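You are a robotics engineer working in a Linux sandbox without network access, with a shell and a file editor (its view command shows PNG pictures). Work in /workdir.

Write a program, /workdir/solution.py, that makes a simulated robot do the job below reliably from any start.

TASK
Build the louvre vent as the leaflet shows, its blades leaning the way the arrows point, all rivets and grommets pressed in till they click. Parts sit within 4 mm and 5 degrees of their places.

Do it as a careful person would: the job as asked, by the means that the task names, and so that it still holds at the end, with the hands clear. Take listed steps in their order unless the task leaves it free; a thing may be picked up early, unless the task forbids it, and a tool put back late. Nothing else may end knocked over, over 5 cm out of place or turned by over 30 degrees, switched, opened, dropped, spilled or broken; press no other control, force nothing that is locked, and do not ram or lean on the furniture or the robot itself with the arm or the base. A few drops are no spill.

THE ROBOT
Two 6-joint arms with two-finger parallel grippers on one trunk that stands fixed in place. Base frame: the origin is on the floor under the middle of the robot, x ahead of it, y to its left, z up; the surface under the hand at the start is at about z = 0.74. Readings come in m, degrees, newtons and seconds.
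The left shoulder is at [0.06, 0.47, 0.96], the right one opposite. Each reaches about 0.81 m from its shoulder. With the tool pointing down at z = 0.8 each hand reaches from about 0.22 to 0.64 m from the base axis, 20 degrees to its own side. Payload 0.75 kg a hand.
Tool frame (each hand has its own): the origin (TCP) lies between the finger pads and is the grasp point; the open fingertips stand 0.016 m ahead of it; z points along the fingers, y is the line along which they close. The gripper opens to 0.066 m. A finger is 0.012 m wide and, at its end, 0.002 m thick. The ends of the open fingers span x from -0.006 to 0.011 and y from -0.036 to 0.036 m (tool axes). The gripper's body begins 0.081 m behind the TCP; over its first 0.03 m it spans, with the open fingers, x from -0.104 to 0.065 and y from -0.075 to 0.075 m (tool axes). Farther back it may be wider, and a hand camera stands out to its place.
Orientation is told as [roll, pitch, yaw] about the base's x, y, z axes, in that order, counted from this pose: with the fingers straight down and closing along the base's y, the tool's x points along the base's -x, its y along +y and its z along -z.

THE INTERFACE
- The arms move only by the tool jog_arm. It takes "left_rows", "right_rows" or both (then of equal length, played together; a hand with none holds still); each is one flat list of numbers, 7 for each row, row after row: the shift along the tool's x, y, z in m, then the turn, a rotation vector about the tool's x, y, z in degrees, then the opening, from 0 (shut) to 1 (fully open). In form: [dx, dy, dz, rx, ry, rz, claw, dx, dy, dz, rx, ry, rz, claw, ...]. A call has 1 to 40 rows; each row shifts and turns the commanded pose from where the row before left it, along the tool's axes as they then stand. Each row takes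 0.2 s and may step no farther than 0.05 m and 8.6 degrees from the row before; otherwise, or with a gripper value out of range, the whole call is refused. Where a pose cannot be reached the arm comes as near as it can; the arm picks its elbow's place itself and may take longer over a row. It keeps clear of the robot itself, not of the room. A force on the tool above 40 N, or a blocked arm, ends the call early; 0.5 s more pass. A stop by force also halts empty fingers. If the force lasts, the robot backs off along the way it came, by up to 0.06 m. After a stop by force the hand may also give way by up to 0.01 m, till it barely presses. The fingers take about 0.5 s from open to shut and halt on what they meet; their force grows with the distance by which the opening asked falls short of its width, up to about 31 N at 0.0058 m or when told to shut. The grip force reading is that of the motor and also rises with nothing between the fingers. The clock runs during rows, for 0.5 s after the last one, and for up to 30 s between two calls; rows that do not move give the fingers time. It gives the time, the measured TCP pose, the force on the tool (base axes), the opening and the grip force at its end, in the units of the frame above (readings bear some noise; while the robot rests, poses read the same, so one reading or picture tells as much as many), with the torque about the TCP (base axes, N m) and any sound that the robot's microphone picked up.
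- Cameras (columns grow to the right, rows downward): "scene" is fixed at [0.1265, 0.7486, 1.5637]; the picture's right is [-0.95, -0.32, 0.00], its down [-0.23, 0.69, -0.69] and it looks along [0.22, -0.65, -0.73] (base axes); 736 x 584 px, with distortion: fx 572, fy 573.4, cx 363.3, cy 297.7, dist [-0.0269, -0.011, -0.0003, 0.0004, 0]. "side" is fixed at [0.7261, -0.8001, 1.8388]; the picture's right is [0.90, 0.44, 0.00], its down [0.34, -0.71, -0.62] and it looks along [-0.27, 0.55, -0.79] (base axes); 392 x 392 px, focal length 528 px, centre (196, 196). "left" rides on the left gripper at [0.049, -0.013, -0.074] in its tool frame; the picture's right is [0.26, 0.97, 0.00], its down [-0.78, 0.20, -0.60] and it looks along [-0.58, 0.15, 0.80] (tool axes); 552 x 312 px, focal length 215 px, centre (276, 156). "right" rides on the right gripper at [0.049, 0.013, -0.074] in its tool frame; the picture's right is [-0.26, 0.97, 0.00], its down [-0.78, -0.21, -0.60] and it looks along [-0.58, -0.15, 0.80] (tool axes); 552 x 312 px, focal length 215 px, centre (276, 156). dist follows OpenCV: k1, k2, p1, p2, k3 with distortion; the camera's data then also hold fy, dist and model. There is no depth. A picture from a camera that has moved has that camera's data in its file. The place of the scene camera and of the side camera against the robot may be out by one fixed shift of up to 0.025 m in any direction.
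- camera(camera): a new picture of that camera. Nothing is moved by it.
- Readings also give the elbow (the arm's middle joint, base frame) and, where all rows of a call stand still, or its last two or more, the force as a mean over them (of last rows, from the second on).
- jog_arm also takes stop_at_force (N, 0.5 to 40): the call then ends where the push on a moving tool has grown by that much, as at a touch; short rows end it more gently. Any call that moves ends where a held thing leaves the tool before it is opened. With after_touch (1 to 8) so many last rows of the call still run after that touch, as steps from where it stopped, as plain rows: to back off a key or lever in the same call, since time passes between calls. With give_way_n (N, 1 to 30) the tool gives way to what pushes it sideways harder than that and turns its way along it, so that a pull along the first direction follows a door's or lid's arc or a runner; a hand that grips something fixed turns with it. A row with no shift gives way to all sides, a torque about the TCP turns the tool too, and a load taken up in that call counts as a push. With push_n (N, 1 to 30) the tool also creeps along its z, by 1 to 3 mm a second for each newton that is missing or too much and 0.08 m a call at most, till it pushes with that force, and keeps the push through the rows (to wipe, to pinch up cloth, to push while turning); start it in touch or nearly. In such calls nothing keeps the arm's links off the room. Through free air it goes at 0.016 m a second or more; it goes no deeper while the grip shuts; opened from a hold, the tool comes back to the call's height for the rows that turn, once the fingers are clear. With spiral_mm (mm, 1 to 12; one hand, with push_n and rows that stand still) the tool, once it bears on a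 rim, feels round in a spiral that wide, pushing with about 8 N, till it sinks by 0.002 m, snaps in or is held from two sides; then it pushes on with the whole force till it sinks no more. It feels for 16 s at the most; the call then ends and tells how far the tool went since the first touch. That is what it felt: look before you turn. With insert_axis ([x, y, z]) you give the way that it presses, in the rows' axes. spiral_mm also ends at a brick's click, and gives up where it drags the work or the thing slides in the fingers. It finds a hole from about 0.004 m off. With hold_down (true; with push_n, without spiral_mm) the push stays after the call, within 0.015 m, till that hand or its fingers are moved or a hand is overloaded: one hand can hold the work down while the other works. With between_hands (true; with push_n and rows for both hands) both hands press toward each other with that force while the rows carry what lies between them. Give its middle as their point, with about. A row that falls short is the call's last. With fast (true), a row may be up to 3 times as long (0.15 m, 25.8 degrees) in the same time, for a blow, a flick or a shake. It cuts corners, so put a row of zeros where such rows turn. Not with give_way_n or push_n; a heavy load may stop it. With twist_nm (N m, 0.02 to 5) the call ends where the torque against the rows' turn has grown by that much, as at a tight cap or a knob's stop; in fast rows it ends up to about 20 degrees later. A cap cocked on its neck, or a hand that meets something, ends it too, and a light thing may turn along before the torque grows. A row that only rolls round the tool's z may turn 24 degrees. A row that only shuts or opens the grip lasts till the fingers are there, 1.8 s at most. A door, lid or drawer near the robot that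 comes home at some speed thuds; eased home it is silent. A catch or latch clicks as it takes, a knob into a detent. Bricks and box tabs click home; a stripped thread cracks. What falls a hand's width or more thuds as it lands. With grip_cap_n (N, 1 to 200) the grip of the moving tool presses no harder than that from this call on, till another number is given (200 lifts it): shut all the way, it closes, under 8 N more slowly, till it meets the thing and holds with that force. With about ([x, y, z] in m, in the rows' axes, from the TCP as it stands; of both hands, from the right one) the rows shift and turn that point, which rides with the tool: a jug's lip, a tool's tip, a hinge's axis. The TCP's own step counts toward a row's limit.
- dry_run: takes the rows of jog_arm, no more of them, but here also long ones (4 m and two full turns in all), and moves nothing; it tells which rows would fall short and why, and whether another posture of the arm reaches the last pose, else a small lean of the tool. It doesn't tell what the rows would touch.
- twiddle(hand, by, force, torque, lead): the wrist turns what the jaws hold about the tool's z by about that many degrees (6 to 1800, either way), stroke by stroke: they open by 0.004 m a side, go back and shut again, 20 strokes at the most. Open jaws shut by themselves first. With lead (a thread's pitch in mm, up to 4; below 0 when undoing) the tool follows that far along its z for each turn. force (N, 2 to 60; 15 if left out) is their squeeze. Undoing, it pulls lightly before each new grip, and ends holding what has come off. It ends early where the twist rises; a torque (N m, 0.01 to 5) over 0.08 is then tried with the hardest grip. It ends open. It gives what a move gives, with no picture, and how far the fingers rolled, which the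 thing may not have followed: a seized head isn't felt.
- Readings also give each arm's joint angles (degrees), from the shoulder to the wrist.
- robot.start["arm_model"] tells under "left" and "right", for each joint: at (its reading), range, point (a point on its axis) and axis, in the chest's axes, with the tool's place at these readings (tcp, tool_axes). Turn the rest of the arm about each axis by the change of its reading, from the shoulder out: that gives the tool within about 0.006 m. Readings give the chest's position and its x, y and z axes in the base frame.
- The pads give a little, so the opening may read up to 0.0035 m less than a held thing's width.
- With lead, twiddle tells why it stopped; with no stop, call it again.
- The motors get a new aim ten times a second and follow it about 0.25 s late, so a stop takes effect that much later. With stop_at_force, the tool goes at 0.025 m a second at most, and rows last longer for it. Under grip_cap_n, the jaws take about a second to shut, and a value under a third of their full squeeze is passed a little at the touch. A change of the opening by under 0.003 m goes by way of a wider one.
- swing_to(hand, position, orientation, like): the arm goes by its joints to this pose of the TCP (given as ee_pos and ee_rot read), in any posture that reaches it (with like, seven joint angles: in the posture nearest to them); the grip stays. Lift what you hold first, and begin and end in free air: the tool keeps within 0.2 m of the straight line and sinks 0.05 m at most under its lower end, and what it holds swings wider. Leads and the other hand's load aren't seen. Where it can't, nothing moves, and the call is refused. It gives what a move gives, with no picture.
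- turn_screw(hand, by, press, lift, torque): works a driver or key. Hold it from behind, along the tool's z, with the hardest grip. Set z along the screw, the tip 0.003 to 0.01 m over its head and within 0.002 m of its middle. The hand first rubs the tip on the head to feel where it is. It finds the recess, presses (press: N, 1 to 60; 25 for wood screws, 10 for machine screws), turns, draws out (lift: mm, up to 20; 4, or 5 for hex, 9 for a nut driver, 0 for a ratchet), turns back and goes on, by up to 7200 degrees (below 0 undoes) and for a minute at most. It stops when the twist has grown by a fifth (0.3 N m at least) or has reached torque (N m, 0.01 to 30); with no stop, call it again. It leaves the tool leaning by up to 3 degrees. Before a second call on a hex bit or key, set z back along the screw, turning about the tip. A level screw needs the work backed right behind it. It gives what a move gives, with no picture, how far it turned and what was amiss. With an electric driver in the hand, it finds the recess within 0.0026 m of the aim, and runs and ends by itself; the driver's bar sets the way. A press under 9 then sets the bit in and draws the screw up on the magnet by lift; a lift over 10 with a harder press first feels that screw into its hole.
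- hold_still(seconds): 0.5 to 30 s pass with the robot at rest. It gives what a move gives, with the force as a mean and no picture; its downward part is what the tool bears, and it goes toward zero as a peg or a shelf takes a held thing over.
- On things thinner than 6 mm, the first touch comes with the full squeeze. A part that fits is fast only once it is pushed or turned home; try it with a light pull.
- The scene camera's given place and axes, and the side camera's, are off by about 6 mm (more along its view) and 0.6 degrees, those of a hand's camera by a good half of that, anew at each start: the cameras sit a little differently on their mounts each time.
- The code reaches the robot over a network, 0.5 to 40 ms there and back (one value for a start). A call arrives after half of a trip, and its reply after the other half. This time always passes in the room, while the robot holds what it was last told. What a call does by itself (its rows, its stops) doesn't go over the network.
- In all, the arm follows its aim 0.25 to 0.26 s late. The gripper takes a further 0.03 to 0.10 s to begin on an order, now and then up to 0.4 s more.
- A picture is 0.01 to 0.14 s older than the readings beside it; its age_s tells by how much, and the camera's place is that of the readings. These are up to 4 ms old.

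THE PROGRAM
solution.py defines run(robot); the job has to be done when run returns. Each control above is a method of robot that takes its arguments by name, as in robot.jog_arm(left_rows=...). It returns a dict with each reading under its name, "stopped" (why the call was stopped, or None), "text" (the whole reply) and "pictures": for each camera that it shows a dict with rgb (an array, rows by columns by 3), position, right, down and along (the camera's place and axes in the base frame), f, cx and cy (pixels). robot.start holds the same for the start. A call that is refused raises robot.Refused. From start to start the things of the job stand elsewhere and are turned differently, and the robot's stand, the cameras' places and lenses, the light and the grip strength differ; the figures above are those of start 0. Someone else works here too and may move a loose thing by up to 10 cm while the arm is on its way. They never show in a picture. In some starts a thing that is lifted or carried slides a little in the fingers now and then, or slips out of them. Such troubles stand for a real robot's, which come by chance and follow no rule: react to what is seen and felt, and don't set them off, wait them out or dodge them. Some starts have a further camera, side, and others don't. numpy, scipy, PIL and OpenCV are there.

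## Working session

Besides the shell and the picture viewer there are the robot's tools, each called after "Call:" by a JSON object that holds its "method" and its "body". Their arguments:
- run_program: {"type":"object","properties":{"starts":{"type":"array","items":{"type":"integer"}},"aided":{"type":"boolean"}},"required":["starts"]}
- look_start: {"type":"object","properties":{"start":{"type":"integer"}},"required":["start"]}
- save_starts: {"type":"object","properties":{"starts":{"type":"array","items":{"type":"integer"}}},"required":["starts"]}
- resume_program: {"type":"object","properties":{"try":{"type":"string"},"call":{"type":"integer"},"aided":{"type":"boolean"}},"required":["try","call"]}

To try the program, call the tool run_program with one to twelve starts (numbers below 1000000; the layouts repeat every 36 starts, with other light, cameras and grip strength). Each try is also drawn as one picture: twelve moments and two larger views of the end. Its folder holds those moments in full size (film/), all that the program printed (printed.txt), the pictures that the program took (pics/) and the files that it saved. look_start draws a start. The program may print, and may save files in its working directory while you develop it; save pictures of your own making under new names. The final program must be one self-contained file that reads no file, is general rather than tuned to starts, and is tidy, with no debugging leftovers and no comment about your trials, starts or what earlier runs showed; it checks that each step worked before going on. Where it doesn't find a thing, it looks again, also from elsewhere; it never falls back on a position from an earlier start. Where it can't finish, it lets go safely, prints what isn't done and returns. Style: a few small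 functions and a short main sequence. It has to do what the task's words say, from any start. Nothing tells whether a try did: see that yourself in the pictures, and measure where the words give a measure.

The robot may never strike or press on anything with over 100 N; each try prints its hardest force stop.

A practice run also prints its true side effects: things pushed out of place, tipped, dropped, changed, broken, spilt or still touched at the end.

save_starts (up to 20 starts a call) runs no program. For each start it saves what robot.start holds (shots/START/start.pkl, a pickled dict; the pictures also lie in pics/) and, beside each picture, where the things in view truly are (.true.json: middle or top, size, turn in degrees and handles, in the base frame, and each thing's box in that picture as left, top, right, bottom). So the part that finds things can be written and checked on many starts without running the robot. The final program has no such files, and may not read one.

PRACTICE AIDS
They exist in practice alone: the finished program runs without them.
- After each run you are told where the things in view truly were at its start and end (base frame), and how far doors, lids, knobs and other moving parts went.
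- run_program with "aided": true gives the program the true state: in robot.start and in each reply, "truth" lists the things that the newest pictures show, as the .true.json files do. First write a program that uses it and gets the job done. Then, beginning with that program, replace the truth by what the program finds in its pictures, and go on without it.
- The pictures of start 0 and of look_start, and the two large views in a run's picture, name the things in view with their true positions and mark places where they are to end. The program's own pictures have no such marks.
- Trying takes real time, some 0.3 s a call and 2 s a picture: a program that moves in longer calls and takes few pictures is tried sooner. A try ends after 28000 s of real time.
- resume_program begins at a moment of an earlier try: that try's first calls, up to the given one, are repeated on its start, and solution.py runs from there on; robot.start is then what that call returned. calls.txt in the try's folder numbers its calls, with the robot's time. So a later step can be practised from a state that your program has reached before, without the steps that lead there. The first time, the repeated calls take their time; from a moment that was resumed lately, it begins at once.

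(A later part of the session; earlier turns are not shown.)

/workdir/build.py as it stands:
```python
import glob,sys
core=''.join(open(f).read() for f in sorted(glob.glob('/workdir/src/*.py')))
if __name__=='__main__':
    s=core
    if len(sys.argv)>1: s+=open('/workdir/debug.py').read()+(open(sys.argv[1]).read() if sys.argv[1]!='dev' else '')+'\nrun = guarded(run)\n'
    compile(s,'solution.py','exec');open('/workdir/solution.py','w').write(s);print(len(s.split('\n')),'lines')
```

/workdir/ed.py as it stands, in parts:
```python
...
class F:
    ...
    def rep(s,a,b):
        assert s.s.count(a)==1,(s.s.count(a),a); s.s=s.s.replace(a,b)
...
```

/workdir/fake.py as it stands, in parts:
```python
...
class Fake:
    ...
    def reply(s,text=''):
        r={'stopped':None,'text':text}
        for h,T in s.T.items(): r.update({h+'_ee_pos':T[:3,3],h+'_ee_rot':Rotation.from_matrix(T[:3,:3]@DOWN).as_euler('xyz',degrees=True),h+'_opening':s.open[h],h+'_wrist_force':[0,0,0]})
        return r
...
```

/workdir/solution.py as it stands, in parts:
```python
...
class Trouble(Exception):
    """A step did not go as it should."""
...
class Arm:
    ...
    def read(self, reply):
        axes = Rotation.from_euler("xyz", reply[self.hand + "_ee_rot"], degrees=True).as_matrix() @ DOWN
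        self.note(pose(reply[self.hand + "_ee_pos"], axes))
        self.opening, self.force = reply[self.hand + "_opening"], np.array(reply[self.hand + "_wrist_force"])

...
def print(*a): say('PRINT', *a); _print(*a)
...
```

```bash
cd /workdir && cat src/a_geom.py src/c_match.py src/d_kin.py src/f_belief.py | head -520
```

```text
import itertools
from collections import Counter, namedtuple

import cv2
import numpy as np
from scipy.spatial.transform import Rotation

MM = 1e-3
DEG = np.pi / 180
X, Y, Z = np.eye(3)
SIGNS = list(itertools.product((-1, 1), repeat=2))


# ---------------------------------------------------------------- poses

def unit(v):
    return np.asarray(v, float) / np.linalg.norm(v)


def turn(vector):
    return Rotation.from_rotvec(vector).as_matrix()


def pose(place=(0, 0, 0), axes=np.eye(3)):
    T = np.eye(4)
    T[:3, :3], T[:3, 3] = axes, place
    return T


def shift(x=0.0, y=0.0, z=0.0):
    return pose((x, y, z))


def spin(axis, degrees):
    return pose(axes=turn(np.asarray(axis) * degrees * DEG))


def inv(T):
    return pose(-T[:3, :3].T @ T[:3, 3], T[:3, :3].T)


def carry(T, points):
    return np.asarray(points) @ T[:3, :3].T + T[:3, 3]


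def nudge(twist):
    """The pose made of a shift and a rotation vector."""
    return pose(twist[:3], turn(twist[3:]))


def gap(A, B):
    """The shift and rotation vector that lead from pose A to pose B, in A's axes."""
    D = inv(A) @ B
    return np.r_[D[:3, 3], Rotation.from_matrix(D[:3, :3]).as_rotvec()]


def adjoint(T):
    """Takes a small twist from the frame T into the frame that T is given in."""
    R = T[:3, :3]
    return np.block([[R, np.cross(T[:3, 3], R.T).T], [np.zeros((3, 3)), R]])


def moved_doubt(T, doubt):
    return adjoint(T) @ doubt @ adjoint(T).T


def doubt_of(mm, degrees):
    """A pose's covariance from its spreads along and about the axes."""
    return np.diag(np.r_[np.ones(3) * mm * MM, np.ones(3) * degrees * DEG] ** 2)


def heading(v):
    return np.arctan2(v[1], v[0]) / DEG


def wrap(degrees, period=360):
    return (degrees + period / 2) % period - period / 2


# ---------------------------------------------------------------- matching outlines to pictures

FOCAL, CENTRE, SIZE = 215.3, np.array([275.5, 155.5]), (552, 312)


def project(points):
    return FOCAL * points[..., :2] / np.maximum(points[..., 2:], 1e-3) + CENTRE


class Shape:
    """A rigid thing: the short straight pieces of its edges, and boxes that hide what is behind them.

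    Blur makes a small thing look a little larger or smaller, so its size tells its distance only within size_doubt."""

    def __init__(self, size_doubt=0.0):
        self.edges, self.boxes, self.size_doubt = np.zeros((0, 2, 3)), np.zeros((0, 2, 3)), size_doubt

    def path(self, points, closed=False, piece=8):
        points = np.array(points, float)
        for a, b in zip(points, np.roll(points, -1, 0) if closed else points[1:]):
            cuts = np.linspace(a, b, int(np.linalg.norm(b - a) / piece) + 2) * MM
            self.edges = np.r_[self.edges, np.stack([cuts[:-1], cuts[1:]], 1)]
        return self

    def rect(self, xs, ys, z):
        return self.path([(xs[i], ys[j], z) for i, j in ((0, 0), (0, 1), (1, 1), (1, 0))], closed=True)

    def ring(self, x, y, z, radius):
        angles = np.arange(10) * np.pi / 5
        return self.path([(x + 1.04 * radius * np.cos(a), y + 1.04 * radius * np.sin(a), z) for a in angles], closed=True)

    def solid(self, xs, ys, zs):
        self.boxes = np.r_[self.boxes, [np.sort([xs, ys, zs]).T * MM]]
        return self

    def block(self, xs, ys, zs):
        for x, y in itertools.product(xs, ys):
            self.path([(x, y, zs[0]), (x, y, zs[1])])
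        return self.rect(xs, ys, zs[0]).rect(xs, ys, zs[1]).solid(xs, ys, zs)

    def outline(self, eye):
        """The pieces that the shape itself does not hide from this place."""
        return self.edges[~self.hides(eye, self.edges.mean(1))]

    def surface(self):
        """Points along the edges of the shape's boxes."""
        shares = [share for share in itertools.product(np.linspace(0, 1, 5), repeat=3) if np.isin(share, (0, 1)).sum() > 1]
        return np.concatenate([low + np.array(shares) * (high - low) for low, high in self.boxes])

    def distance(self, points):
        """How far the nearest of these points lies from the shape's boxes."""
        outside = np.maximum(self.boxes[:, 0] - points[:, None], points[:, None] - self.boxes[:, 1])
        return (np.linalg.norm(np.maximum(outside, 0), axis=2) + np.minimum(outside.max(2), 0)).min()

    def hides(self, eye, points):
        """Which points lie behind this shape, as seen from the eye."""
        rays = (points - eye + 1e-12)[:, None]
        a, b = (self.boxes[:, 0] + 1e-4 - eye) / rays, (self.boxes[:, 1] - 1e-4 - eye) / rays
        enter, leave = np.minimum(a, b).max(2), np.maximum(a, b).min(2)
        return ((enter < leave) & (leave > 0) & (enter < 0.992)).any(1)


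def in_sight(shape, T, others):
    """The pieces that show of a shape at the camera-frame pose T, with other shapes at their poses round it."""
    edges = shape.outline(inv(T)[:3, 3])
    edges = edges[(np.abs(project(carry(T, edges.mean(1))) - CENTRE) < CENTRE + 50).all(1)]
    for other, place in others:
        edges = edges[~other.hides(inv(place)[:3, 3], carry(inv(place) @ T, edges.mean(1)))]
    return edges


class Probes:
    """Edge evidence in a picture, sampled across each piece of an outline."""

    def __init__(self, image, blocked, edges, T, reach):
        ends = carry(T, edges)
        middle = ends.mean(1)
        pixel, along = project(middle), np.diff(project(ends), axis=1)[:, 0]
        length = np.linalg.norm(along, axis=1)
        keep = np.flatnonzero((ends[..., 2].min(1) > 0.015) & (length > 1.5) & (pixel > 1).all(1) & (pixel < np.subtract(SIZE, 2)).all(1))
        keep = keep[~blocked[tuple(pixel[keep].round().astype(int).T[::-1])]]
        self.reach, self.count = reach, len(keep)
        if not self.count:
            return
        self.pixel, middle, along, length = pixel[keep], middle[keep], along[keep], length[keep]
        self.normal = along[:, ::-1] * [1, -1] / length[:, None]
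        self.weight = np.minimum(1, length / 10)
        slope = FOCAL / middle[:, 2:] * np.c_[self.normal, -(self.normal * middle[:, :2]).sum(1) / middle[:, 2]] @ T[:3, :3]
        self.jacobian = np.c_[slope, np.cross(edges[keep].mean(1), slope)]
        self.evidence = self.sample(image, blocked, along)

    def sample(self, image, blocked, along):
        """Log odds of an edge at each half pixel across each piece."""
        across = np.arange(-2 * self.reach - 1, 2 * self.reach + 2) / 2
        grid = (self.pixel[:, None, None] + np.linspace(-0.4, 0.4, 5)[:, None, None] * along[:, None, None]
                + across[:, None] * self.normal[:, None, None]).astype(np.float32).reshape(-1, len(across), 2)
        strips = cv2.remap(image, grid, None, cv2.INTER_CUBIC, borderMode=cv2.BORDER_REPLICATE).reshape(self.count, 5, -1, 3).mean(1)
        unseen = cv2.remap(blocked.view(np.uint8), grid[2::5], None, cv2.INTER_NEAREST, borderValue=1)[:, 1:-1] > 0
        strength = np.linalg.norm(strips[:, 2:] - strips[:, :-2], axis=2)
        nearby = cv2.dilate(strength, np.ones((1, 5)))
        odds = np.minimum(strength / 0.03, 6) ** 1.5 * (strength / (nearby + 1e-6)) ** 4
        return np.where(unseen, 0, np.log((0.3 + odds) / (0.6 + cv2.blur(odds, (41, 1), borderType=cv2.BORDER_REFLECT))))

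    def score(self, twists, table):
        spot = np.clip(2 * (twists @ self.jacobian.T + self.reach) + 0.5, 0, 4 * self.reach).astype(int)
        return table[np.arange(self.count), spot] @ self.weight

    def search(self, doubt, random):
        """The twist, within its doubt, that lays most pieces on edges: a swarm that narrows step by step."""
        root, stiffness = np.linalg.cholesky(doubt), np.linalg.inv(doubt)
        sight = (self.jacobian.T * self.weight) @ self.jacobian / self.weight.sum()
        swarm, blur = random.standard_normal((5000, 6)) @ root.T, self.reach / 5
        while True:
            width = 2 * int(blur) + 1
            table = cv2.GaussianBlur(cv2.dilate(self.evidence, np.ones((1, width))), (0, 0), blur + 0.3, sigmaY=1e-3)
            merit = 0.3 * self.score(swarm, table) - (0.5 if blur < 0.5 else 0.1) * (swarm @ stiffness * swarm).sum(1)
            best = swarm[np.argsort(-merit)[:200]]
            if blur < 0.5:
                return best[0]
            step = np.linalg.cholesky(np.linalg.inv(4 * stiffness + 3 * sight / blur ** 2))
            swarm, blur = np.r_[best, np.repeat(best, 6, 0) + random.standard_normal((1200, 6)) @ step.T], blur * 0.72

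    def nearest_edges(self):
        """For each piece, the offset of the edge next to it and how far to trust it."""
        across = np.arange(-2 * self.reach, 2 * self.reach + 1) / 2
        belief = np.exp(self.evidence - 0.5 * (across / 1.0) ** 2) * (self.evidence > 0)
        peak = across[belief.argmax(1)]
        belief = belief * (np.abs(across - peak[:, None]) < 1.1)
        total = belief.sum(1)
        return belief @ across / (total + 1e-9), self.weight * total / (total + 2)


def match(image, blocked, edges, prior, doubt):
    """Fits an outline's camera-frame pose. Gives the pose, its doubt and the share of edges that were found."""
    T, left, random = prior, doubt + doubt_of(0.01, 0.01), np.random.default_rng(0)
    doubt = left
    for round_ in range(5):
        probes = Probes(image, blocked, edges, T, 4)
        if probes.count < 8:
            return prior, doubt, 0.0
        if round_ < 2:
            spread = np.sqrt(np.percentile((probes.jacobian @ left * probes.jacobian).sum(1), 70))
            probes = Probes(image, blocked, edges, T, int(np.clip(3 * spread + 2, 4, 45)))
            T, left = T @ nudge(probes.search(left, random)), left / 9 + doubt_of(0.2, 0.05)
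            continue
        offset, trust = probes.nearest_edges()
        weighted, stiffness = probes.jacobian.T * trust, np.linalg.inv(doubt)
        left = np.linalg.inv(stiffness + weighted @ probes.jacobian)
        T = T @ nudge(left @ (weighted @ offset + stiffness @ gap(T, prior)))
    return T, left, trust.sum() / (probes.weight.sum() + 1.5 + len(edges) / 150)


def edge_image(rgb):
    """Log brightness and two colour ratios, in which edges weigh alike under any light."""
    red, green, blue = np.log(cv2.GaussianBlur(rgb.astype(np.float32), (0, 0), 0.6) + 14).transpose(2, 0, 1)
    return np.dstack([(red + green + blue) / 3, 1.4 * (red - blue), 1.4 * (green - (red + blue) / 2)])


def sweep(image, blocked, shape, poses):
    """Scores many camera-frame poses by how well the shape's edges run along those of the picture."""
    slope = cv2.Sobel(image, -1, 1, 0) + 1j * cv2.Sobel(image, -1, 0, 1)
    field = np.where(blocked, 0, (slope ** 2).sum(2) / ((np.abs(slope) ** 2).sum(2) + 0.3 ** 2))
    field = np.pad(cv2.GaussianBlur(field.real, (0, 0), 2) + 1j * cv2.GaussianBlur(field.imag, (0, 0), 2), 1)
    edges, scores = shape.edges[::len(shape.edges) // 150 + 1].astype(np.float32), []
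    for batch in np.array_split(poses.astype(np.float32), len(poses) // 2000 + 1):
        ends = project((edges.reshape(-1, 3) @ batch[:, :3, :3].transpose(0, 2, 1) + batch[:, None, :3, 3]).reshape(len(batch), -1, 2, 3))
        column, row = np.clip(ends.mean(2) + 1.5, 0, np.add(SIZE, 1)).astype(int).transpose(2, 0, 1)
        along = (ends[:, :, 1] - ends[:, :, 0]) @ [1, -1j] + 1e-9
        scores.append(-(field[row, column] * (along / np.abs(along)) ** 2).real.mean(1))
    return np.concatenate(scores)


# ---------------------------------------------------------------- the arm's geometry

SHOULDERS = {"left": np.array([0.06, 0.47, 0.96]), "right": np.array([0.06, -0.47, 0.96])}
UPPER, FORE, HAND, BEND = 0.30585, 0.3, 0.2, 11.227 * DEG
DOWN = np.diag([-1.0, 1.0, -1.0])
LOWEST, HIGHEST = np.array([[-100, -70, 22, -110, 14, -170], [100, 66, 160, 110, 120, 170]]) * DEG
FRICTION, FRICTION_PER_SAG = np.array([0.14, 0.54, 0.39, 0.1, 0.22, 0.2]) * DEG, np.array([0, 0.44, 0, 0, 0, 0])
STIFFNESS = np.array([145, 350, 330, 70, 300, 40])
SAG_PER_LEVER = np.array([0, 2.95, 1.25, 6.5, 2, 0]) * DEG
MOUNTS = {"left": nudge(np.r_[np.array([48.63, -12.87, -73.52]) * MM, np.array([-31.18, -23.98, 72.41]) * DEG]),
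          "right": nudge(np.r_[np.array([48.58, 12.83, -74.2]) * MM, np.array([-25.67, -33.38, 100.76]) * DEG])}
FULL_OPENING, FINGERTIP = 66.2 * MM, np.array([3.7, 0, 15]) * MM
BODY_POINTS = MM * np.array([point for spans in (((-20, 0, 20), np.linspace(-75, 75, 13), (-65, -85)),
                                                 ((35, 50, 65), np.linspace(-25, 25, 5), (-64, -85)),
                                                 (range(-104, -30, 14), np.linspace(-25, 25, 5), (-85, -125)),
                                                 ((-50, 50), (-45, 0, 45), (-170, -200, -235))) for point in itertools.product(*spans)])


def chain(hand, q):
    """The tool's pose at the joint angles q, and how it moves (in its own axes) with each joint."""
    side = 1 if hand == "right" else -1
    T, joints = pose(SHOULDERS[hand]), []
    for axis, angle, length in zip((side * Z, Y, Y, side * Z, Y, side * Z), q + [0, BEND, -BEND, 0, 0, 0], (0, UPPER, FORE, 0, HAND, 0)):
        joints.append((T[:3, 3], T[:3, :3] @ axis))
        T = T @ pose(axes=turn(axis * angle)) @ shift(z=length)
    places, axes = np.array(joints).transpose(1, 0, 2)
    return T, np.c_[np.cross(axes, T[:3, 3] - places) @ T[:3, :3], axes @ T[:3, :3]].T


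def joints_for(hand, T):
    """The elbow-up joint angles for a tool pose; the arm is straight if the pose is too far."""
    side = 1 if hand == "right" else -1
    wrist = carry(T, -HAND * Z) - SHOULDERS[hand]
    elbow = np.arccos(np.clip((wrist @ wrist - UPPER ** 2 - FORE ** 2) / (2 * UPPER * FORE), -1, 1))
    waist = np.arctan2(wrist[1], wrist[0])
    shoulder = np.arctan2(np.hypot(*wrist[:2]), wrist[2]) - np.arctan2(FORE * np.sin(elbow), UPPER + FORE * np.cos(elbow))
    W = (turn(waist * Z) @ turn((shoulder + elbow) * Y)).T @ T[:3, :3]
    roll, pitch, twist = np.arctan2(W[1, 2], W[0, 2]), np.arccos(np.clip(W[2, 2], -1, 1)), np.arctan2(W[2, 1], -W[2, 0])
    return np.array([side * waist, shoulder - BEND, elbow + BEND, side * roll, pitch, side * twist])


def hand_pose(place, yaw=0, lean=0, toward=0):
    """Fingers down and turned by yaw, then leaning by so many degrees so that they point to the heading toward."""
    across = np.array([np.sin(toward * DEG), -np.cos(toward * DEG), 0])
    return pose(place, turn(across * lean * DEG) @ turn(Z * yaw * DEG) @ DOWN)


def sag(hand, q):
    """How far the arm's weight draws each joint from its command."""
    T, jacobian = chain(hand, q)
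    return -SAG_PER_LEVER * (jacobian.T @ np.r_[T[2, :3], np.cross([-0.01, 0, -0.11], T[2, :3])])


def finger_corners(opening, side):
    """One finger's cross sections, from the tip to its root."""
    sections = ((15, -1.2, 8.6, 0, 2), (0, -6.5, 11.5, 1.5, 10), (-20, -14, 16, 3.6, 20.5),
                (-42, -21.7, 20.5, 5.8, 32), (-52, -24, 30, 7, 38), (-62, -25, 30, 7, 38))
    return np.array([[(x * MM, side * (opening / 2 + y * MM), z * MM) for x in section[:2] for y in section[2:]] for z, *section in sections])


def hand_points(opening):
    """Points on the fingers, the gripper's body, its cameras and the wrist."""
    fingers = np.array([finger_corners(opening, side) for side in (-1, 1)])
    between = [fingers[:, :-1] + np.diff(fingers, axis=1) * share for share in np.arange(4) / 4]
    return np.r_[np.reshape(between, (-1, 3)), BODY_POINTS]


def finger_outline(opening):
    """The edges of both fingers, as the hand's camera sees them when they are open."""
    outline = Shape()
    for side in (-1, 1):
        for line in (((-17.4, 4.5, -30), (-1.2, 0, 15), (8.6, 0, 15)), ((8.6, 1.9, 15), (15.8, 16.9, -20)),
                     ((-7.7, 4.5, -30), (2, 2.1, -2.1), (8, 4.5, -30))):
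            outline.path([(x, side * (opening / MM / 2 + y), z) for x, y, z in line], piece=4)
    return outline.edges


def finger_mask(mount, opening):
    mask = np.zeros(SIZE[::-1], np.uint8)
    for side in (-1, 1):
        pixels = project(carry(inv(mount), finger_corners(opening, side)))
        for pair in zip(pixels, pixels[1:]):
            cv2.fillConvexPoly(mask, cv2.convexHull(np.concatenate(pair).round().astype(np.int32)), 1)
    return cv2.dilate(mask, np.ones((5, 5), np.uint8)) > 0


# ---------------------------------------------------------------- what is known, and how surely

SEEN, FOUND, CLEAR = 0.47, 0.55, 0.63
HAND_SHAPE = hand_shape()


class Belief:
    """A Kalman filter over unknowns of six numbers each: poses, and the errors of joint readings."""

    def __init__(self):
        self.guesses, self.doubt = [], np.zeros((0, 0))

    def linearise(self, function):
        T, slopes = function(), np.zeros((6, len(self.doubt)))
        for guess in self.guesses:
            value = guess.value
            guess.bump(np.arange(1, 7) * 1e-4)
            matters = np.abs(function() - T).max() > 1e-9
            for k in range(6 * matters):
                guess.value = value
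                guess.bump(np.eye(6)[k] * 1e-5)
                slopes[:, guess.slot.start + k] = gap(T, function()) / 1e-5
            guess.value = value
        return T, slopes

    def update(self, slopes, before, change, after):
        """Takes in that a pose with these slopes moved by change, and its doubt from before to after."""
        gain = self.doubt @ slopes.T @ np.linalg.inv(before)
        self.doubt = self.doubt - gain @ (before - after) @ gain.T
        self.doubt = (self.doubt + self.doubt.T) / 2
        for guess in self.guesses:
            guess.bump(gain[guess.slot] @ change)

    def measure(self, function, T, noise):
        """Takes in that the pose function() was found to be T."""
        prior, slopes = self.linearise(function)
        before = slopes @ self.doubt @ slopes.T + doubt_of(0.2, 0.1)
        share = before @ np.linalg.inv(before + noise)
        self.update(slopes, before, share @ gap(prior, T), before - share @ before)

    def widened(self, slack):
        """The doubt if some guesses had shifted unnoticed, each within its slack."""
        doubt = self.doubt.copy()
        for guess, more in slack:
            doubt[guess.slot, guess.slot] += more
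        return doubt


class Guess:
    def __init__(self, belief, value, doubt):
        self.belief, self.slot = belief, slice(len(belief.doubt), len(belief.doubt) + 6)
        belief.guesses.append(self)
        belief.doubt = np.pad(belief.doubt, (0, 6))
        self.reset(value, doubt)

    def reset(self, value, doubt):
        self.value = value
        self.fade(0, doubt)

    def fade(self, keep, doubt):
        self.belief.doubt[self.slot] *= keep
        self.belief.doubt[:, self.slot] *= keep
        self.belief.doubt[self.slot, self.slot] += doubt

    def bump(self, change):
        self.value = self.value + change if self.value.ndim == 1 else self.value @ nudge(change)


class Thing:
    """Something with a shape. Its place is told in the frame of what carries it: another thing, a hand or the room."""

    def __init__(self, cell, name, shape, carrier, place, doubt):
        self.name, self.shape, self.carrier, self.place = name, shape, carrier, Guess(cell.belief, place, doubt)
        cell.things.append(self)

    def pose(self):
        return self.carrier.pose() @ self.place.value if self.carrier else self.place.value

    def loosen(self, mm, degrees, about=np.eye(4)):
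        self.place.fade(1, moved_doubt(about, doubt_of(mm, degrees)))


class View:
    """One picture from a hand's camera."""

    def __init__(self, arm):
        picture = arm.cell.robot.camera(camera=arm.hand)["pictures"][arm.hand]
        axes = Rotation.from_matrix(np.array([picture[key] for key in ("right", "down", "along")]).T).as_matrix()
        arm.note(pose(picture["position"], axes) @ inv(MOUNTS[arm.hand]))
        self.arm, self.cell, self.image = arm, arm.cell, edge_image(picture["rgb"])
        self.blocked, self.located = finger_mask(arm.mount.value, arm.opening), False

    def place_of(self, thing):
        return inv(self.arm.eye()) @ thing.pose()

    def outline(self, thing, T):
        """The pieces of a thing's edges that should show if it has the pose T in the room."""
        others = [(other.shape, other.pose()) for other in self.cell.things if other.carrier and other is not thing]
        others, to_camera = others + [(HAND_SHAPE, self.arm.other().pose())], inv(self.arm.eye())
        return in_sight(thing.shape, to_camera @ T, [(shape, to_camera @ place) for shape, place in others])

    def odds(self, thing, T):
        """Log odds of the picture's edges if a thing has the pose T in the room."""
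        probes = Probes(self.image, self.blocked, self.outline(thing, T), inv(self.arm.eye()) @ T, 4)
        return probes.weight @ probes.evidence[:, 6:11].max(1) if probes.count else 0

    def fit(self, outline, function, slack=(), size_doubt=0.0):
        """Matches an outline that is expected at the camera-frame pose function(), and learns from it. Gives the quality, or 0.

        If the match is not clear, it is tried again with the slack, and that fit is taken if it is much better."""
        belief, best, lesson, bar = self.cell.belief, 0, None, SEEN
        prior, slopes = belief.linearise(function)
        ray = np.r_[inv(prior)[:3, 3] * size_doubt, 0, 0, 0]
        for doubt in [belief.doubt] + [belief.widened(slack)] * bool(slack):
            before = slopes @ doubt @ slopes.T + doubt_of(0.2, 0.1) + np.outer(ray, ray)
            T, after, quality = match(self.image, self.blocked, outline, prior, before)
            if quality > bar:
                best, lesson, belief.doubt = quality, (before, gap(prior, T), after), doubt
            if quality > CLEAR:
                break
            bar = max(0.6, quality + 0.11)
        if lesson:
            belief.update(slopes, *lesson)
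        return best

    def sees(self, thing, *slack):
        return self.fit(self.outline(thing, thing.pose()), lambda: self.place_of(thing), slack, thing.shape.size_doubt)

    def locate(self):
        """Learns where the camera is from all the landmarks and the pins that sit in them at once."""
        board = self.cell.board
        things = self.cell.landmarks + [pin for pin in self.cell.grommets + self.cell.rivets if pin.seated]
        whole = np.concatenate([carry(inv(board.pose()) @ thing.pose(), self.outline(thing, thing.pose())) for thing in things])
        self.located = self.fit(whole, lambda: self.place_of(board), [(self.arm.flex, doubt_of(5, 1))]) > 0
        return self.located

    def best_of(self, thing, poses, doubt):
        """The quality and the fitted pose of the best of some poses in the room."""
        fits = [match(self.image, self.blocked, self.outline(thing, T), inv(self.arm.eye()) @ T, doubt) for T in poses]
        return max(((quality, self.arm.eye() @ T) for T, _, quality in fits), key=lambda fit: fit[0], default=(0, None))

    def likeliest(self, shape, poses, count):
        """A few unlike ones out of very many poses in the room."""
        order, chosen = np.argsort(-sweep(self.image, self.blocked, shape, inv(self.arm.eye()) @ poses)), []
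        while len(order) and len(chosen) < count:
            chosen.append(poses[order[0]])
            order = order[np.abs(poses[order] - chosen[-1])[:, :3].reshape(-1, 12) @ np.tile([0.05, 0.05, 0.05, 1], 3) > 0.02]
        return chosen

    def blobs(self, height, tint, least):
        """Points at a height (mm) over the board where something small has more of this tint than what is round it, bluest first."""
        xs, ys = np.meshgrid(np.arange(0.16, 0.8, 0.002), np.arange(-0.6, 0.66, 0.002))
        points = np.dstack([xs, ys, np.full_like(xs, self.cell.board.pose()[2, 3] + height * MM)])
        pixels = project(carry(inv(self.arm.eye()), points)).astype(np.float32)
        flat = cv2.GaussianBlur(cv2.remap(self.image, pixels, None, cv2.INTER_LINEAR, borderMode=cv2.BORDER_REPLICATE), (0, 0), 1.7)
        tone, unseen = flat @ np.float32(tint), cv2.remap(self.blocked.view(np.uint8), pixels, None, cv2.INTER_NEAREST, borderValue=1)
        around = np.sort([np.roll(tone, (round(10 * np.sin(a)), round(10 * np.cos(a))), (0, 1)) for a in np.arange(10) * np.pi / 5], 0)
        score = np.pad(np.where(unseen | (tone < least), 0, tone - around[-3])[10:-10, 10:-10], 10)
        peaks = (score > 0.52) & (score == cv2.dilate(score, np.ones((13, 13))))
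        return points[peaks][np.argsort(flat[peaks][:, 1])]


def flat_places(middle, reach, yaws, step=0.006):
    """A grid of poses round the pose middle, shifted and turned in the level plane."""
    shifts = [shift(x, y) for x in np.arange(-reach[0], reach[0] + 1e-6, step) for y in np.arange(-reach[1], reach[1] + 1e-6, step)]
    turned = [pose(middle[:3, 3], turn(Z * yaw * DEG) @ middle[:3, :3]) for yaw in yaws]
    return (np.array(shifts)[:, None] @ np.array(turned)).reshape(-1, 4, 4)
```

```bash
cd /workdir && grep -n -B6 -A6 "left the tool" runs/019_start150/log.txt | cut -c1-220 | head -90; grep -n "left the tool" runs/019_start150/calls.txt | head; ls runs/019_start150
```

```text
238-next_move -> [call 277 t470] grommet left cost 1.6 lean 10>10 from [-205.   299.9   14. ] to [ 55. 122.  10.] final True
239-    pic 67 l all q0.68 [ 1.4  0.8  0.  -0.1  0.2  0.3]
240-    pic 67 l grommet q0.68 [ 0.3 -0.1  0.  -0.1  0.  -0. ]
241-    pic 68 l all q0.68 [ 0.8  0.4  0.5 -0.1 -0.   0.1]
242-    pic 68 l grommet q0.69 [-0.1 -0.1  0.  -0.1 -0.   0. ]
243-take_hold -> [call 288 t493] True grommet opening 16.7 err [ 0.9 -0.5  0.2  0.  -0.1  0.1] q [ 37.1  10.8 139.6  24.1  27.5 -86.6]
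244:  ! call 289 t495.0 stopped in row 6 (left hand): the held thing left the tool; the commanded pose is now the measured one stopped in row 6 (left hand): the held thing left the tool; the commanded pose is now the mea
245-TROUBLE [call 289 t495] pick the left arm was stopped
246-PRINT the left arm was stopped; that was attempt 1
247-recover [call 289 t495] 
248-    pic 69 l all q0.74 [ 0.1 -0.3  0.5 -0.2 -0.4  0.2]
249-    pic 69 l housing q0.76 [-0.1 -0.  -0.   0.   0.  -0.1]
250-seek [call 295 t508] grommet
--
1414-next_leg -> [call 1026 t1532] right rail [-181.3  -54.7   21. ] leg [70.   3.5  0. ] left [108.   12.   -0.    0.    0.    2.1]
1415-    pic 340 r all q0.66 [-3.2 -0.1  0.3 -0.   0.2  0.2]
1416-    pic 340 r frame q0.69 [-0.4 -0.4 -0.2  0.1 -0.2 -0.1]
1417-    pic 341 r all q0.65 [-0.3  0.2 -0.4 -0.   0.2  0.1]
1418-    pic 341 r frame q0.68 [-0.2 -0.1  0.   0.  -0.1 -0. ]
1419-take_hold -> [call 1037 t1556] True board opening 14.2 err [ 0.6 -0.7  0.2  0.1  0.   0.1] q [55.3 39.3 88.1 -2.7 54.4 55.5]
1420:  ! call 1044 t1563.8 stopped in row 3 (right hand): the held thing left the tool; the commanded pose is now the measured one stopped in row 3 (right hand): the held thing left the tool; the commanded pose is now th
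1421-TROUBLE [call 1044 t1564] pull the right arm was stopped
1422-PRINT the right arm was stopped; that was attempt 1
1423-recover [call 1044 t1564] 
1424-    pic 342 l all q0.72 [-11.1  -2.8   0.9   0.1   0.2  -0.9]
1425-    pic 342 l frame q0.75 [-0.6  0.  -0.2 -0.  -0.1  0.2]
1426-    pic 342 l housing q0.75 [ 0.4  0.   0.   0.  -0.  -0.1]
1427-next_leg -> [call 1051 t1584] right rail [-181.3  -54.7   21. ] leg [44.2 -0.9  0. ] left [73.7 -0.6 -0.1  0.   0.   0.3]
1428-    pic 343 r all q0.68 [-0.9 -0.5  0.2  0.   0.1 -0.1]
1429-    pic 343 r frame q0.67 [-0.3 -0.4 -0.   0.1 -0.1 -0. ]
1430-    pic 344 r all q0.64 [ 0.4 -0.1 -0.5 -0.   0.2 -0.1]
1431-    pic 344 r frame q0.71 [-0.1  0.   0.1  0.  -0.  -0. ]
1432-take_hold -> [call 1061 t1608] True board opening 13.8 err [ 0.2  0.1 -1.1  0.   0.   0. ] q [52.1 43.4 79.5 -2.7 58.8 50.9]
1433:  ! call 1066 t1613.8 stopped in row 3 (right hand): the held thing left the tool; the commanded pose is now the measured one stopped in row 3 (right hand): the held thing left the tool; the commanded pose is now th
1434-TROUBLE [call 1066 t1614] pull the right arm was stopped
1435-PRINT the right arm was stopped; that was attempt 2
1436-recover [call 1066 t1614] 
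1437-    pic 345 l all q0.71 [ 3.6  0.2  0.3 -0.   0.1  0.3]
1438-    pic 345 l frame q0.73 [-0.1 -0.  -0.2 -0.   0.1  0.1]
1439-    pic 345 l housing q0.74 [ 0.2  0.1  0.   0.  -0.   0. ]
1440-next_leg -> [call 1073 t1635] left rail [-224.7   54.7   21.4] leg [38.9 -1.9  0. ] left [45.  -5.  -0.1  0.   0.  -1.2]
1441-    pic 346 l all q0.71 [ 0.4 -1.  -0.  -0.1  0.1 -0.2]
1442-    pic 346 l frame q0.65 [-0.   0.2 -0.2 -0.  -0.   0. ]
1443-    pic 347 l all q0.68 [ 0.4  0.2 -0.   0.   0.   0.1]
1444-    pic 347 l frame q0.66 [-0.   0.1 -0.1 -0.  -0.   0. ]
1445-take_hold -> [call 1081 t1648] True board opening 14.0 err [-1.2 -0.4 -0.4 -0.  -0.1  0.2] q [ 61.9  44.3  80.  -21.2  49.5  77.6]
1446:  ! call 1085 t1652.4 stopped in row 3 (left hand): the held thing left the tool; the commanded pose is now the measured one stopped in row 3 (left hand): the held thing left the tool; the commanded pose is now the 
1447-TROUBLE [call 1085 t1652] pull the left arm was stopped
1448-PRINT the left arm was stopped; that was attempt 3
1449-recover [call 1085 t1652] 
1450-    pic 348 l all q0.73 [2.2 2.4 0.2 0.  0.1 0.4]
1451-    pic 348 l frame q0.75 [-0.  -0.1 -0.2 -0.   0.1  0. ]
1452-    pic 348 l housing q0.75 [ 0.1  0.2  0.   0.  -0.   0. ]
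calls.txt
film
film.png
log.pkl
log.txt
pics
printed.txt
solution.py
```

```bash
cd /workdir && export OMP_NUM_THREADS=1 && cat ed.py && python3 - <<'E'
from ed import F
with F('j') as f:
    f.rep('''    for attempt in range(5):
        try:
            if attempt:''','''    for attempt in range(ATTEMPTS):
        try:
            if attempt:''')
    f.rep('''# ---------------------------------------------------------------- when something goes amiss

def lower_blindly''','''# ---------------------------------------------------------------- when something goes amiss

ATTEMPTS = 7


def lower_blindly''')
with F('g') as f:
    f.rep('''                raise Trouble(f"the {self.hand} arm was stopped")''','''                raise Trouble(f"the {self.hand} arm " + ("lost its hold" if "left the tool" in reply["text"] else "was stopped"))''')
E
python3 build.py && python3 - <<'E'
import ast,re
s=open('/workdir/solution.py').read()
t=ast.parse(s)
names=set()
for n in ast.walk(t):
    if isinstance(n,(ast.FunctionDef,ast.ClassDef)): names.add(n.name)
for n in t.body:
    if isinstance(n,ast.Assign):
        for x in ast.walk(n):
            if isinstance(x,ast.Name) and isinstance(x.ctx,ast.Store): names.add(x.id)
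for nm in sorted(names):
    c=len(re.findall(r'\b'+nm+r'\b',s))
    if c<2: print('unused',nm)
print(max(len(l) for l in s.split('\n')))
print([l for l in s.split('\n') if 'print' in l or 'open(' in l])
E
head -12 solution.py; python3 -m pyflakes solution.py 2>&1 | head
```

```text
import re
class F:
    def __init__(s,n): import glob; s.p=glob.glob(f'/workdir/src/{n}_*.py')[0] if len(n)==1 else n; s.s=open(s.p).read()
    def __enter__(s): return s
    def __exit__(s,t,*a):
        if t is None: open(s.p,'w').write(s.s)
    def rep(s,a,b):
        assert s.s.count(a)==1,(s.s.count(a),a); s.s=s.s.replace(a,b)
    def span(s,name,indent=''):
        m=re.search(r'^%s(def|class) %s\b.*?(?=\n\n%s|\n?\Z)'%(indent,name,r'\n' if not indent else r'(?:\n|    def )'),s.s,re.S|re.M); assert m,name; return m.span()
    def fn(s,name,new,indent=''):
        a,b=s.span(name,indent)
        if not new: s.s=s.s[:a].rstrip('\n')+s.s[b:]
        else: s.s=s.s[:a]+new.strip('\n')+s.s[b:]
    def me(s,name,new): s.fn(name,new,'    ')
1619 lines
unused wrap
150
['            print(f"{trouble}; that was attempt {attempt + 1}")', '                print(f"Not done, because {trouble}:", ", ".join(left.__name__.replace("_", " ") for left in steps[done:]))']
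import itertools
from collections import Counter, namedtuple

import cv2
import numpy as np
from scipy.spatial.transform import Rotation

MM = 1e-3
DEG = np.pi / 180
X, Y, Z = np.eye(3)
SIGNS = list(itertools.product((-1, 1), repeat=2))
python3.13: No module named pyflakes
```

```bash
cd /workdir && export OMP_NUM_THREADS=1 && grep -c "wrap(" debug.py; python3 - <<'E'
from ed import F
with F('a') as f:
    f.rep('''

def wrap(degrees, period=360):
    return (degrees + period / 2) % period - period / 2
''','')
    f.rep('''import itertools
''','''"""Builds the louvre vent.

The hands' cameras fit the outlines of the kit to their pictures, and one filter keeps the places of all things and the arms' errors.
Each part is picked, led into its seat while it is watched, and checked by sight or by its click. The job itself is at the end."""

import itertools
''')
s=open('debug.py').read()
if 'def wrap' not in s:
    open('debug.py','w').write('\n\ndef wrap(degrees, period=360):\n    return (degrees + period / 2) % period - period / 2\n'+s)
E
python3 build.py && sed -n 1,10p solution.py && sed -n 68,84p solution.py && cat fake.py | head -60
```

```text
0
1620 lines
"""Builds the louvre vent.

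The hands' cameras fit the outlines of the kit to their pictures, and one filter keeps the places of all things and the arms' errors.
Each part is picked, led into its seat while it is watched, and checked by sight or by its click. The job itself is at the end."""

import itertools
from collections import Counter, namedtuple

import cv2
import numpy as np
def moved_doubt(T, doubt):
    return adjoint(T) @ doubt @ adjoint(T).T


def doubt_of(mm, degrees):
    """A pose's covariance from its spreads along and about the axes."""
    return np.diag(np.r_[np.ones(3) * mm * MM, np.ones(3) * degrees * DEG] ** 2)


def heading(v):
    return np.arctan2(v[1], v[0]) / DEG


# ---------------------------------------------------------------- matching outlines to pictures

FOCAL, CENTRE, SIZE = 215.3, np.array([275.5, 155.5]), (552, 312)

# offline stand-in: ideal arms, perfect sight. Checks code paths, clearances, reach and time.
src=open('offl.py').read();exec(src[:src.index('OUT=[]')])
class Fake:
    Refused=RuntimeError
    def __init__(s,start):
        s.start=start;s.t=0;s.n=0;s.cmd={};s.open={'left':.066,'right':.066};s.low=[];s.cell=None
        s.T={h:pose(start[h+'_ee_pos'],Rotation.from_euler('xyz',start[h+'_ee_rot'],degrees=True).as_matrix()@DOWN) for h in s.open}
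    def reply(s,text=''):
        r={'stopped':None,'text':text}
        for h,T in s.T.items(): r.update({h+'_ee_pos':T[:3,3],h+'_ee_rot':Rotation.from_matrix(T[:3,:3]@DOWN).as_euler('xyz',degrees=True),h+'_opening':s.open[h],h+'_wrist_force':[0,0,0]})
        return r
    def go(s,h):
        q=joints_for(h,s.cmd[h]);q=q+sag(h,q+sag(h,q));p=joints_for(h,s.T[h]);s.T[h]=chain(h,np.clip(p,q-FRICTION,q+FRICTION))[0]
    def swing_to(s,hand,position,orientation,like):
        s.cmd[hand]=pose(position,Rotation.from_euler('xyz',orientation,degrees=True).as_matrix()@DOWN);s.go(hand);s.t+=1.5;return s.reply()
    def jog_arm(s,**k):
        h='left' if 'left_rows' in k else 'right';s.n+=1;s.t+=.5;o='left' if h=='right' else 'right'
        for row in np.reshape(k[h+'_rows'],(-1,7)):
            s.cmd[h]=s.cmd[h]@nudge(np.r_[row[:3],row[3:6]*DEG]);s.go(h);s.open[h]=row[6]*FULL_OPENING;s.t+=.2
            s.low.append((HAND_SHAPE.distance(carry(inv(s.T[o])@s.T[h],hand_points(.06))),s.n))
        return s.reply()
class View:
    def __init__(s,arm): s.arm=arm;s.cell=arm.cell;s.located=True;PIC[0]+=1
    def locate(s): return True
    def sees(s,t,*a): return True
    def best_of(s,*a): return 0,None
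    def odds(s,t,T): return 10*(inv(t.pose())@T)[0,0]
PIC=[0]
def calibrate(arm): arm.swing(joints_for(arm.hand, hand_pose((0.36, arm.side * 0.17, 1.04), 0, 15)))
def find_housing(cell,a): pass
def seek(cell,*parts):
    for p in parts:
        if p.lost(): p.place.value=free(cell,p,holes(cell))[0].place
def grips(arm,g): return True
def slide_board(cell,goal,w): cell.board.place.value=inv(cell.table.pose())@goal()
def lag(*a): return 0
_press=press
def press(move,T,forces): _press(move,T,forces[:1]);move.arm.cell.snaps+=1
_watch=watch
def watch(arm,point):
    _watch(arm,point);e=arm.eye();d=point-e[:3,3];W.append(f'{arm.hand[0]}{np.linalg.norm(d)*100:.0f}/{np.arccos(-unit(d)[2])/DEG:.0f}/{heading(d):.0f}')
if __name__=='__main__':
  for s in map(int,sys.argv[1:]):
    cell=setup(s);f=Fake(cell.robot.start);cell.robot=f;Cell_=Cell;Cell=lambda r:cell;W=[];PIC[0]=0;t0=time.time()
    try: run(f)
    except Trouble as e: print('TROUBLE',e)
    Cell=Cell_;print(s,f'sim {f.t:.0f} calls {f.n} pics {PIC[0]} nearest hands {min(f.low)[0]*1e3:.0f}@{min(f.low)[1]} cpu {time.time()-t0:.0f}',' '.join(W),flush=True)
```

```bash
cd /workdir && export OMP_NUM_THREADS=1 && timeout 500 python3 fake.py 0 2>&1 | tail -5; python3 build.py; rm -rf tmp/src_020; cp -r src tmp/src_020; cp solution.py tmp/clean_020.py; grep -c guarded solution.py; md5sum solution.py
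```

```text
0 sim 1214 calls 642 pics 277 nearest hands 27@517 cpu 18 l28/45/-96 l28/59/-88 r28/59/88 l28/44/-96 l28/44/-96 l28/44/-96 l28/43/-96 l28/44/-96 l28/45/-96 r28/44/86
1620 lines
0
c22b76a42eaf2a3bf0bf0f137b69742c  solution.py
```

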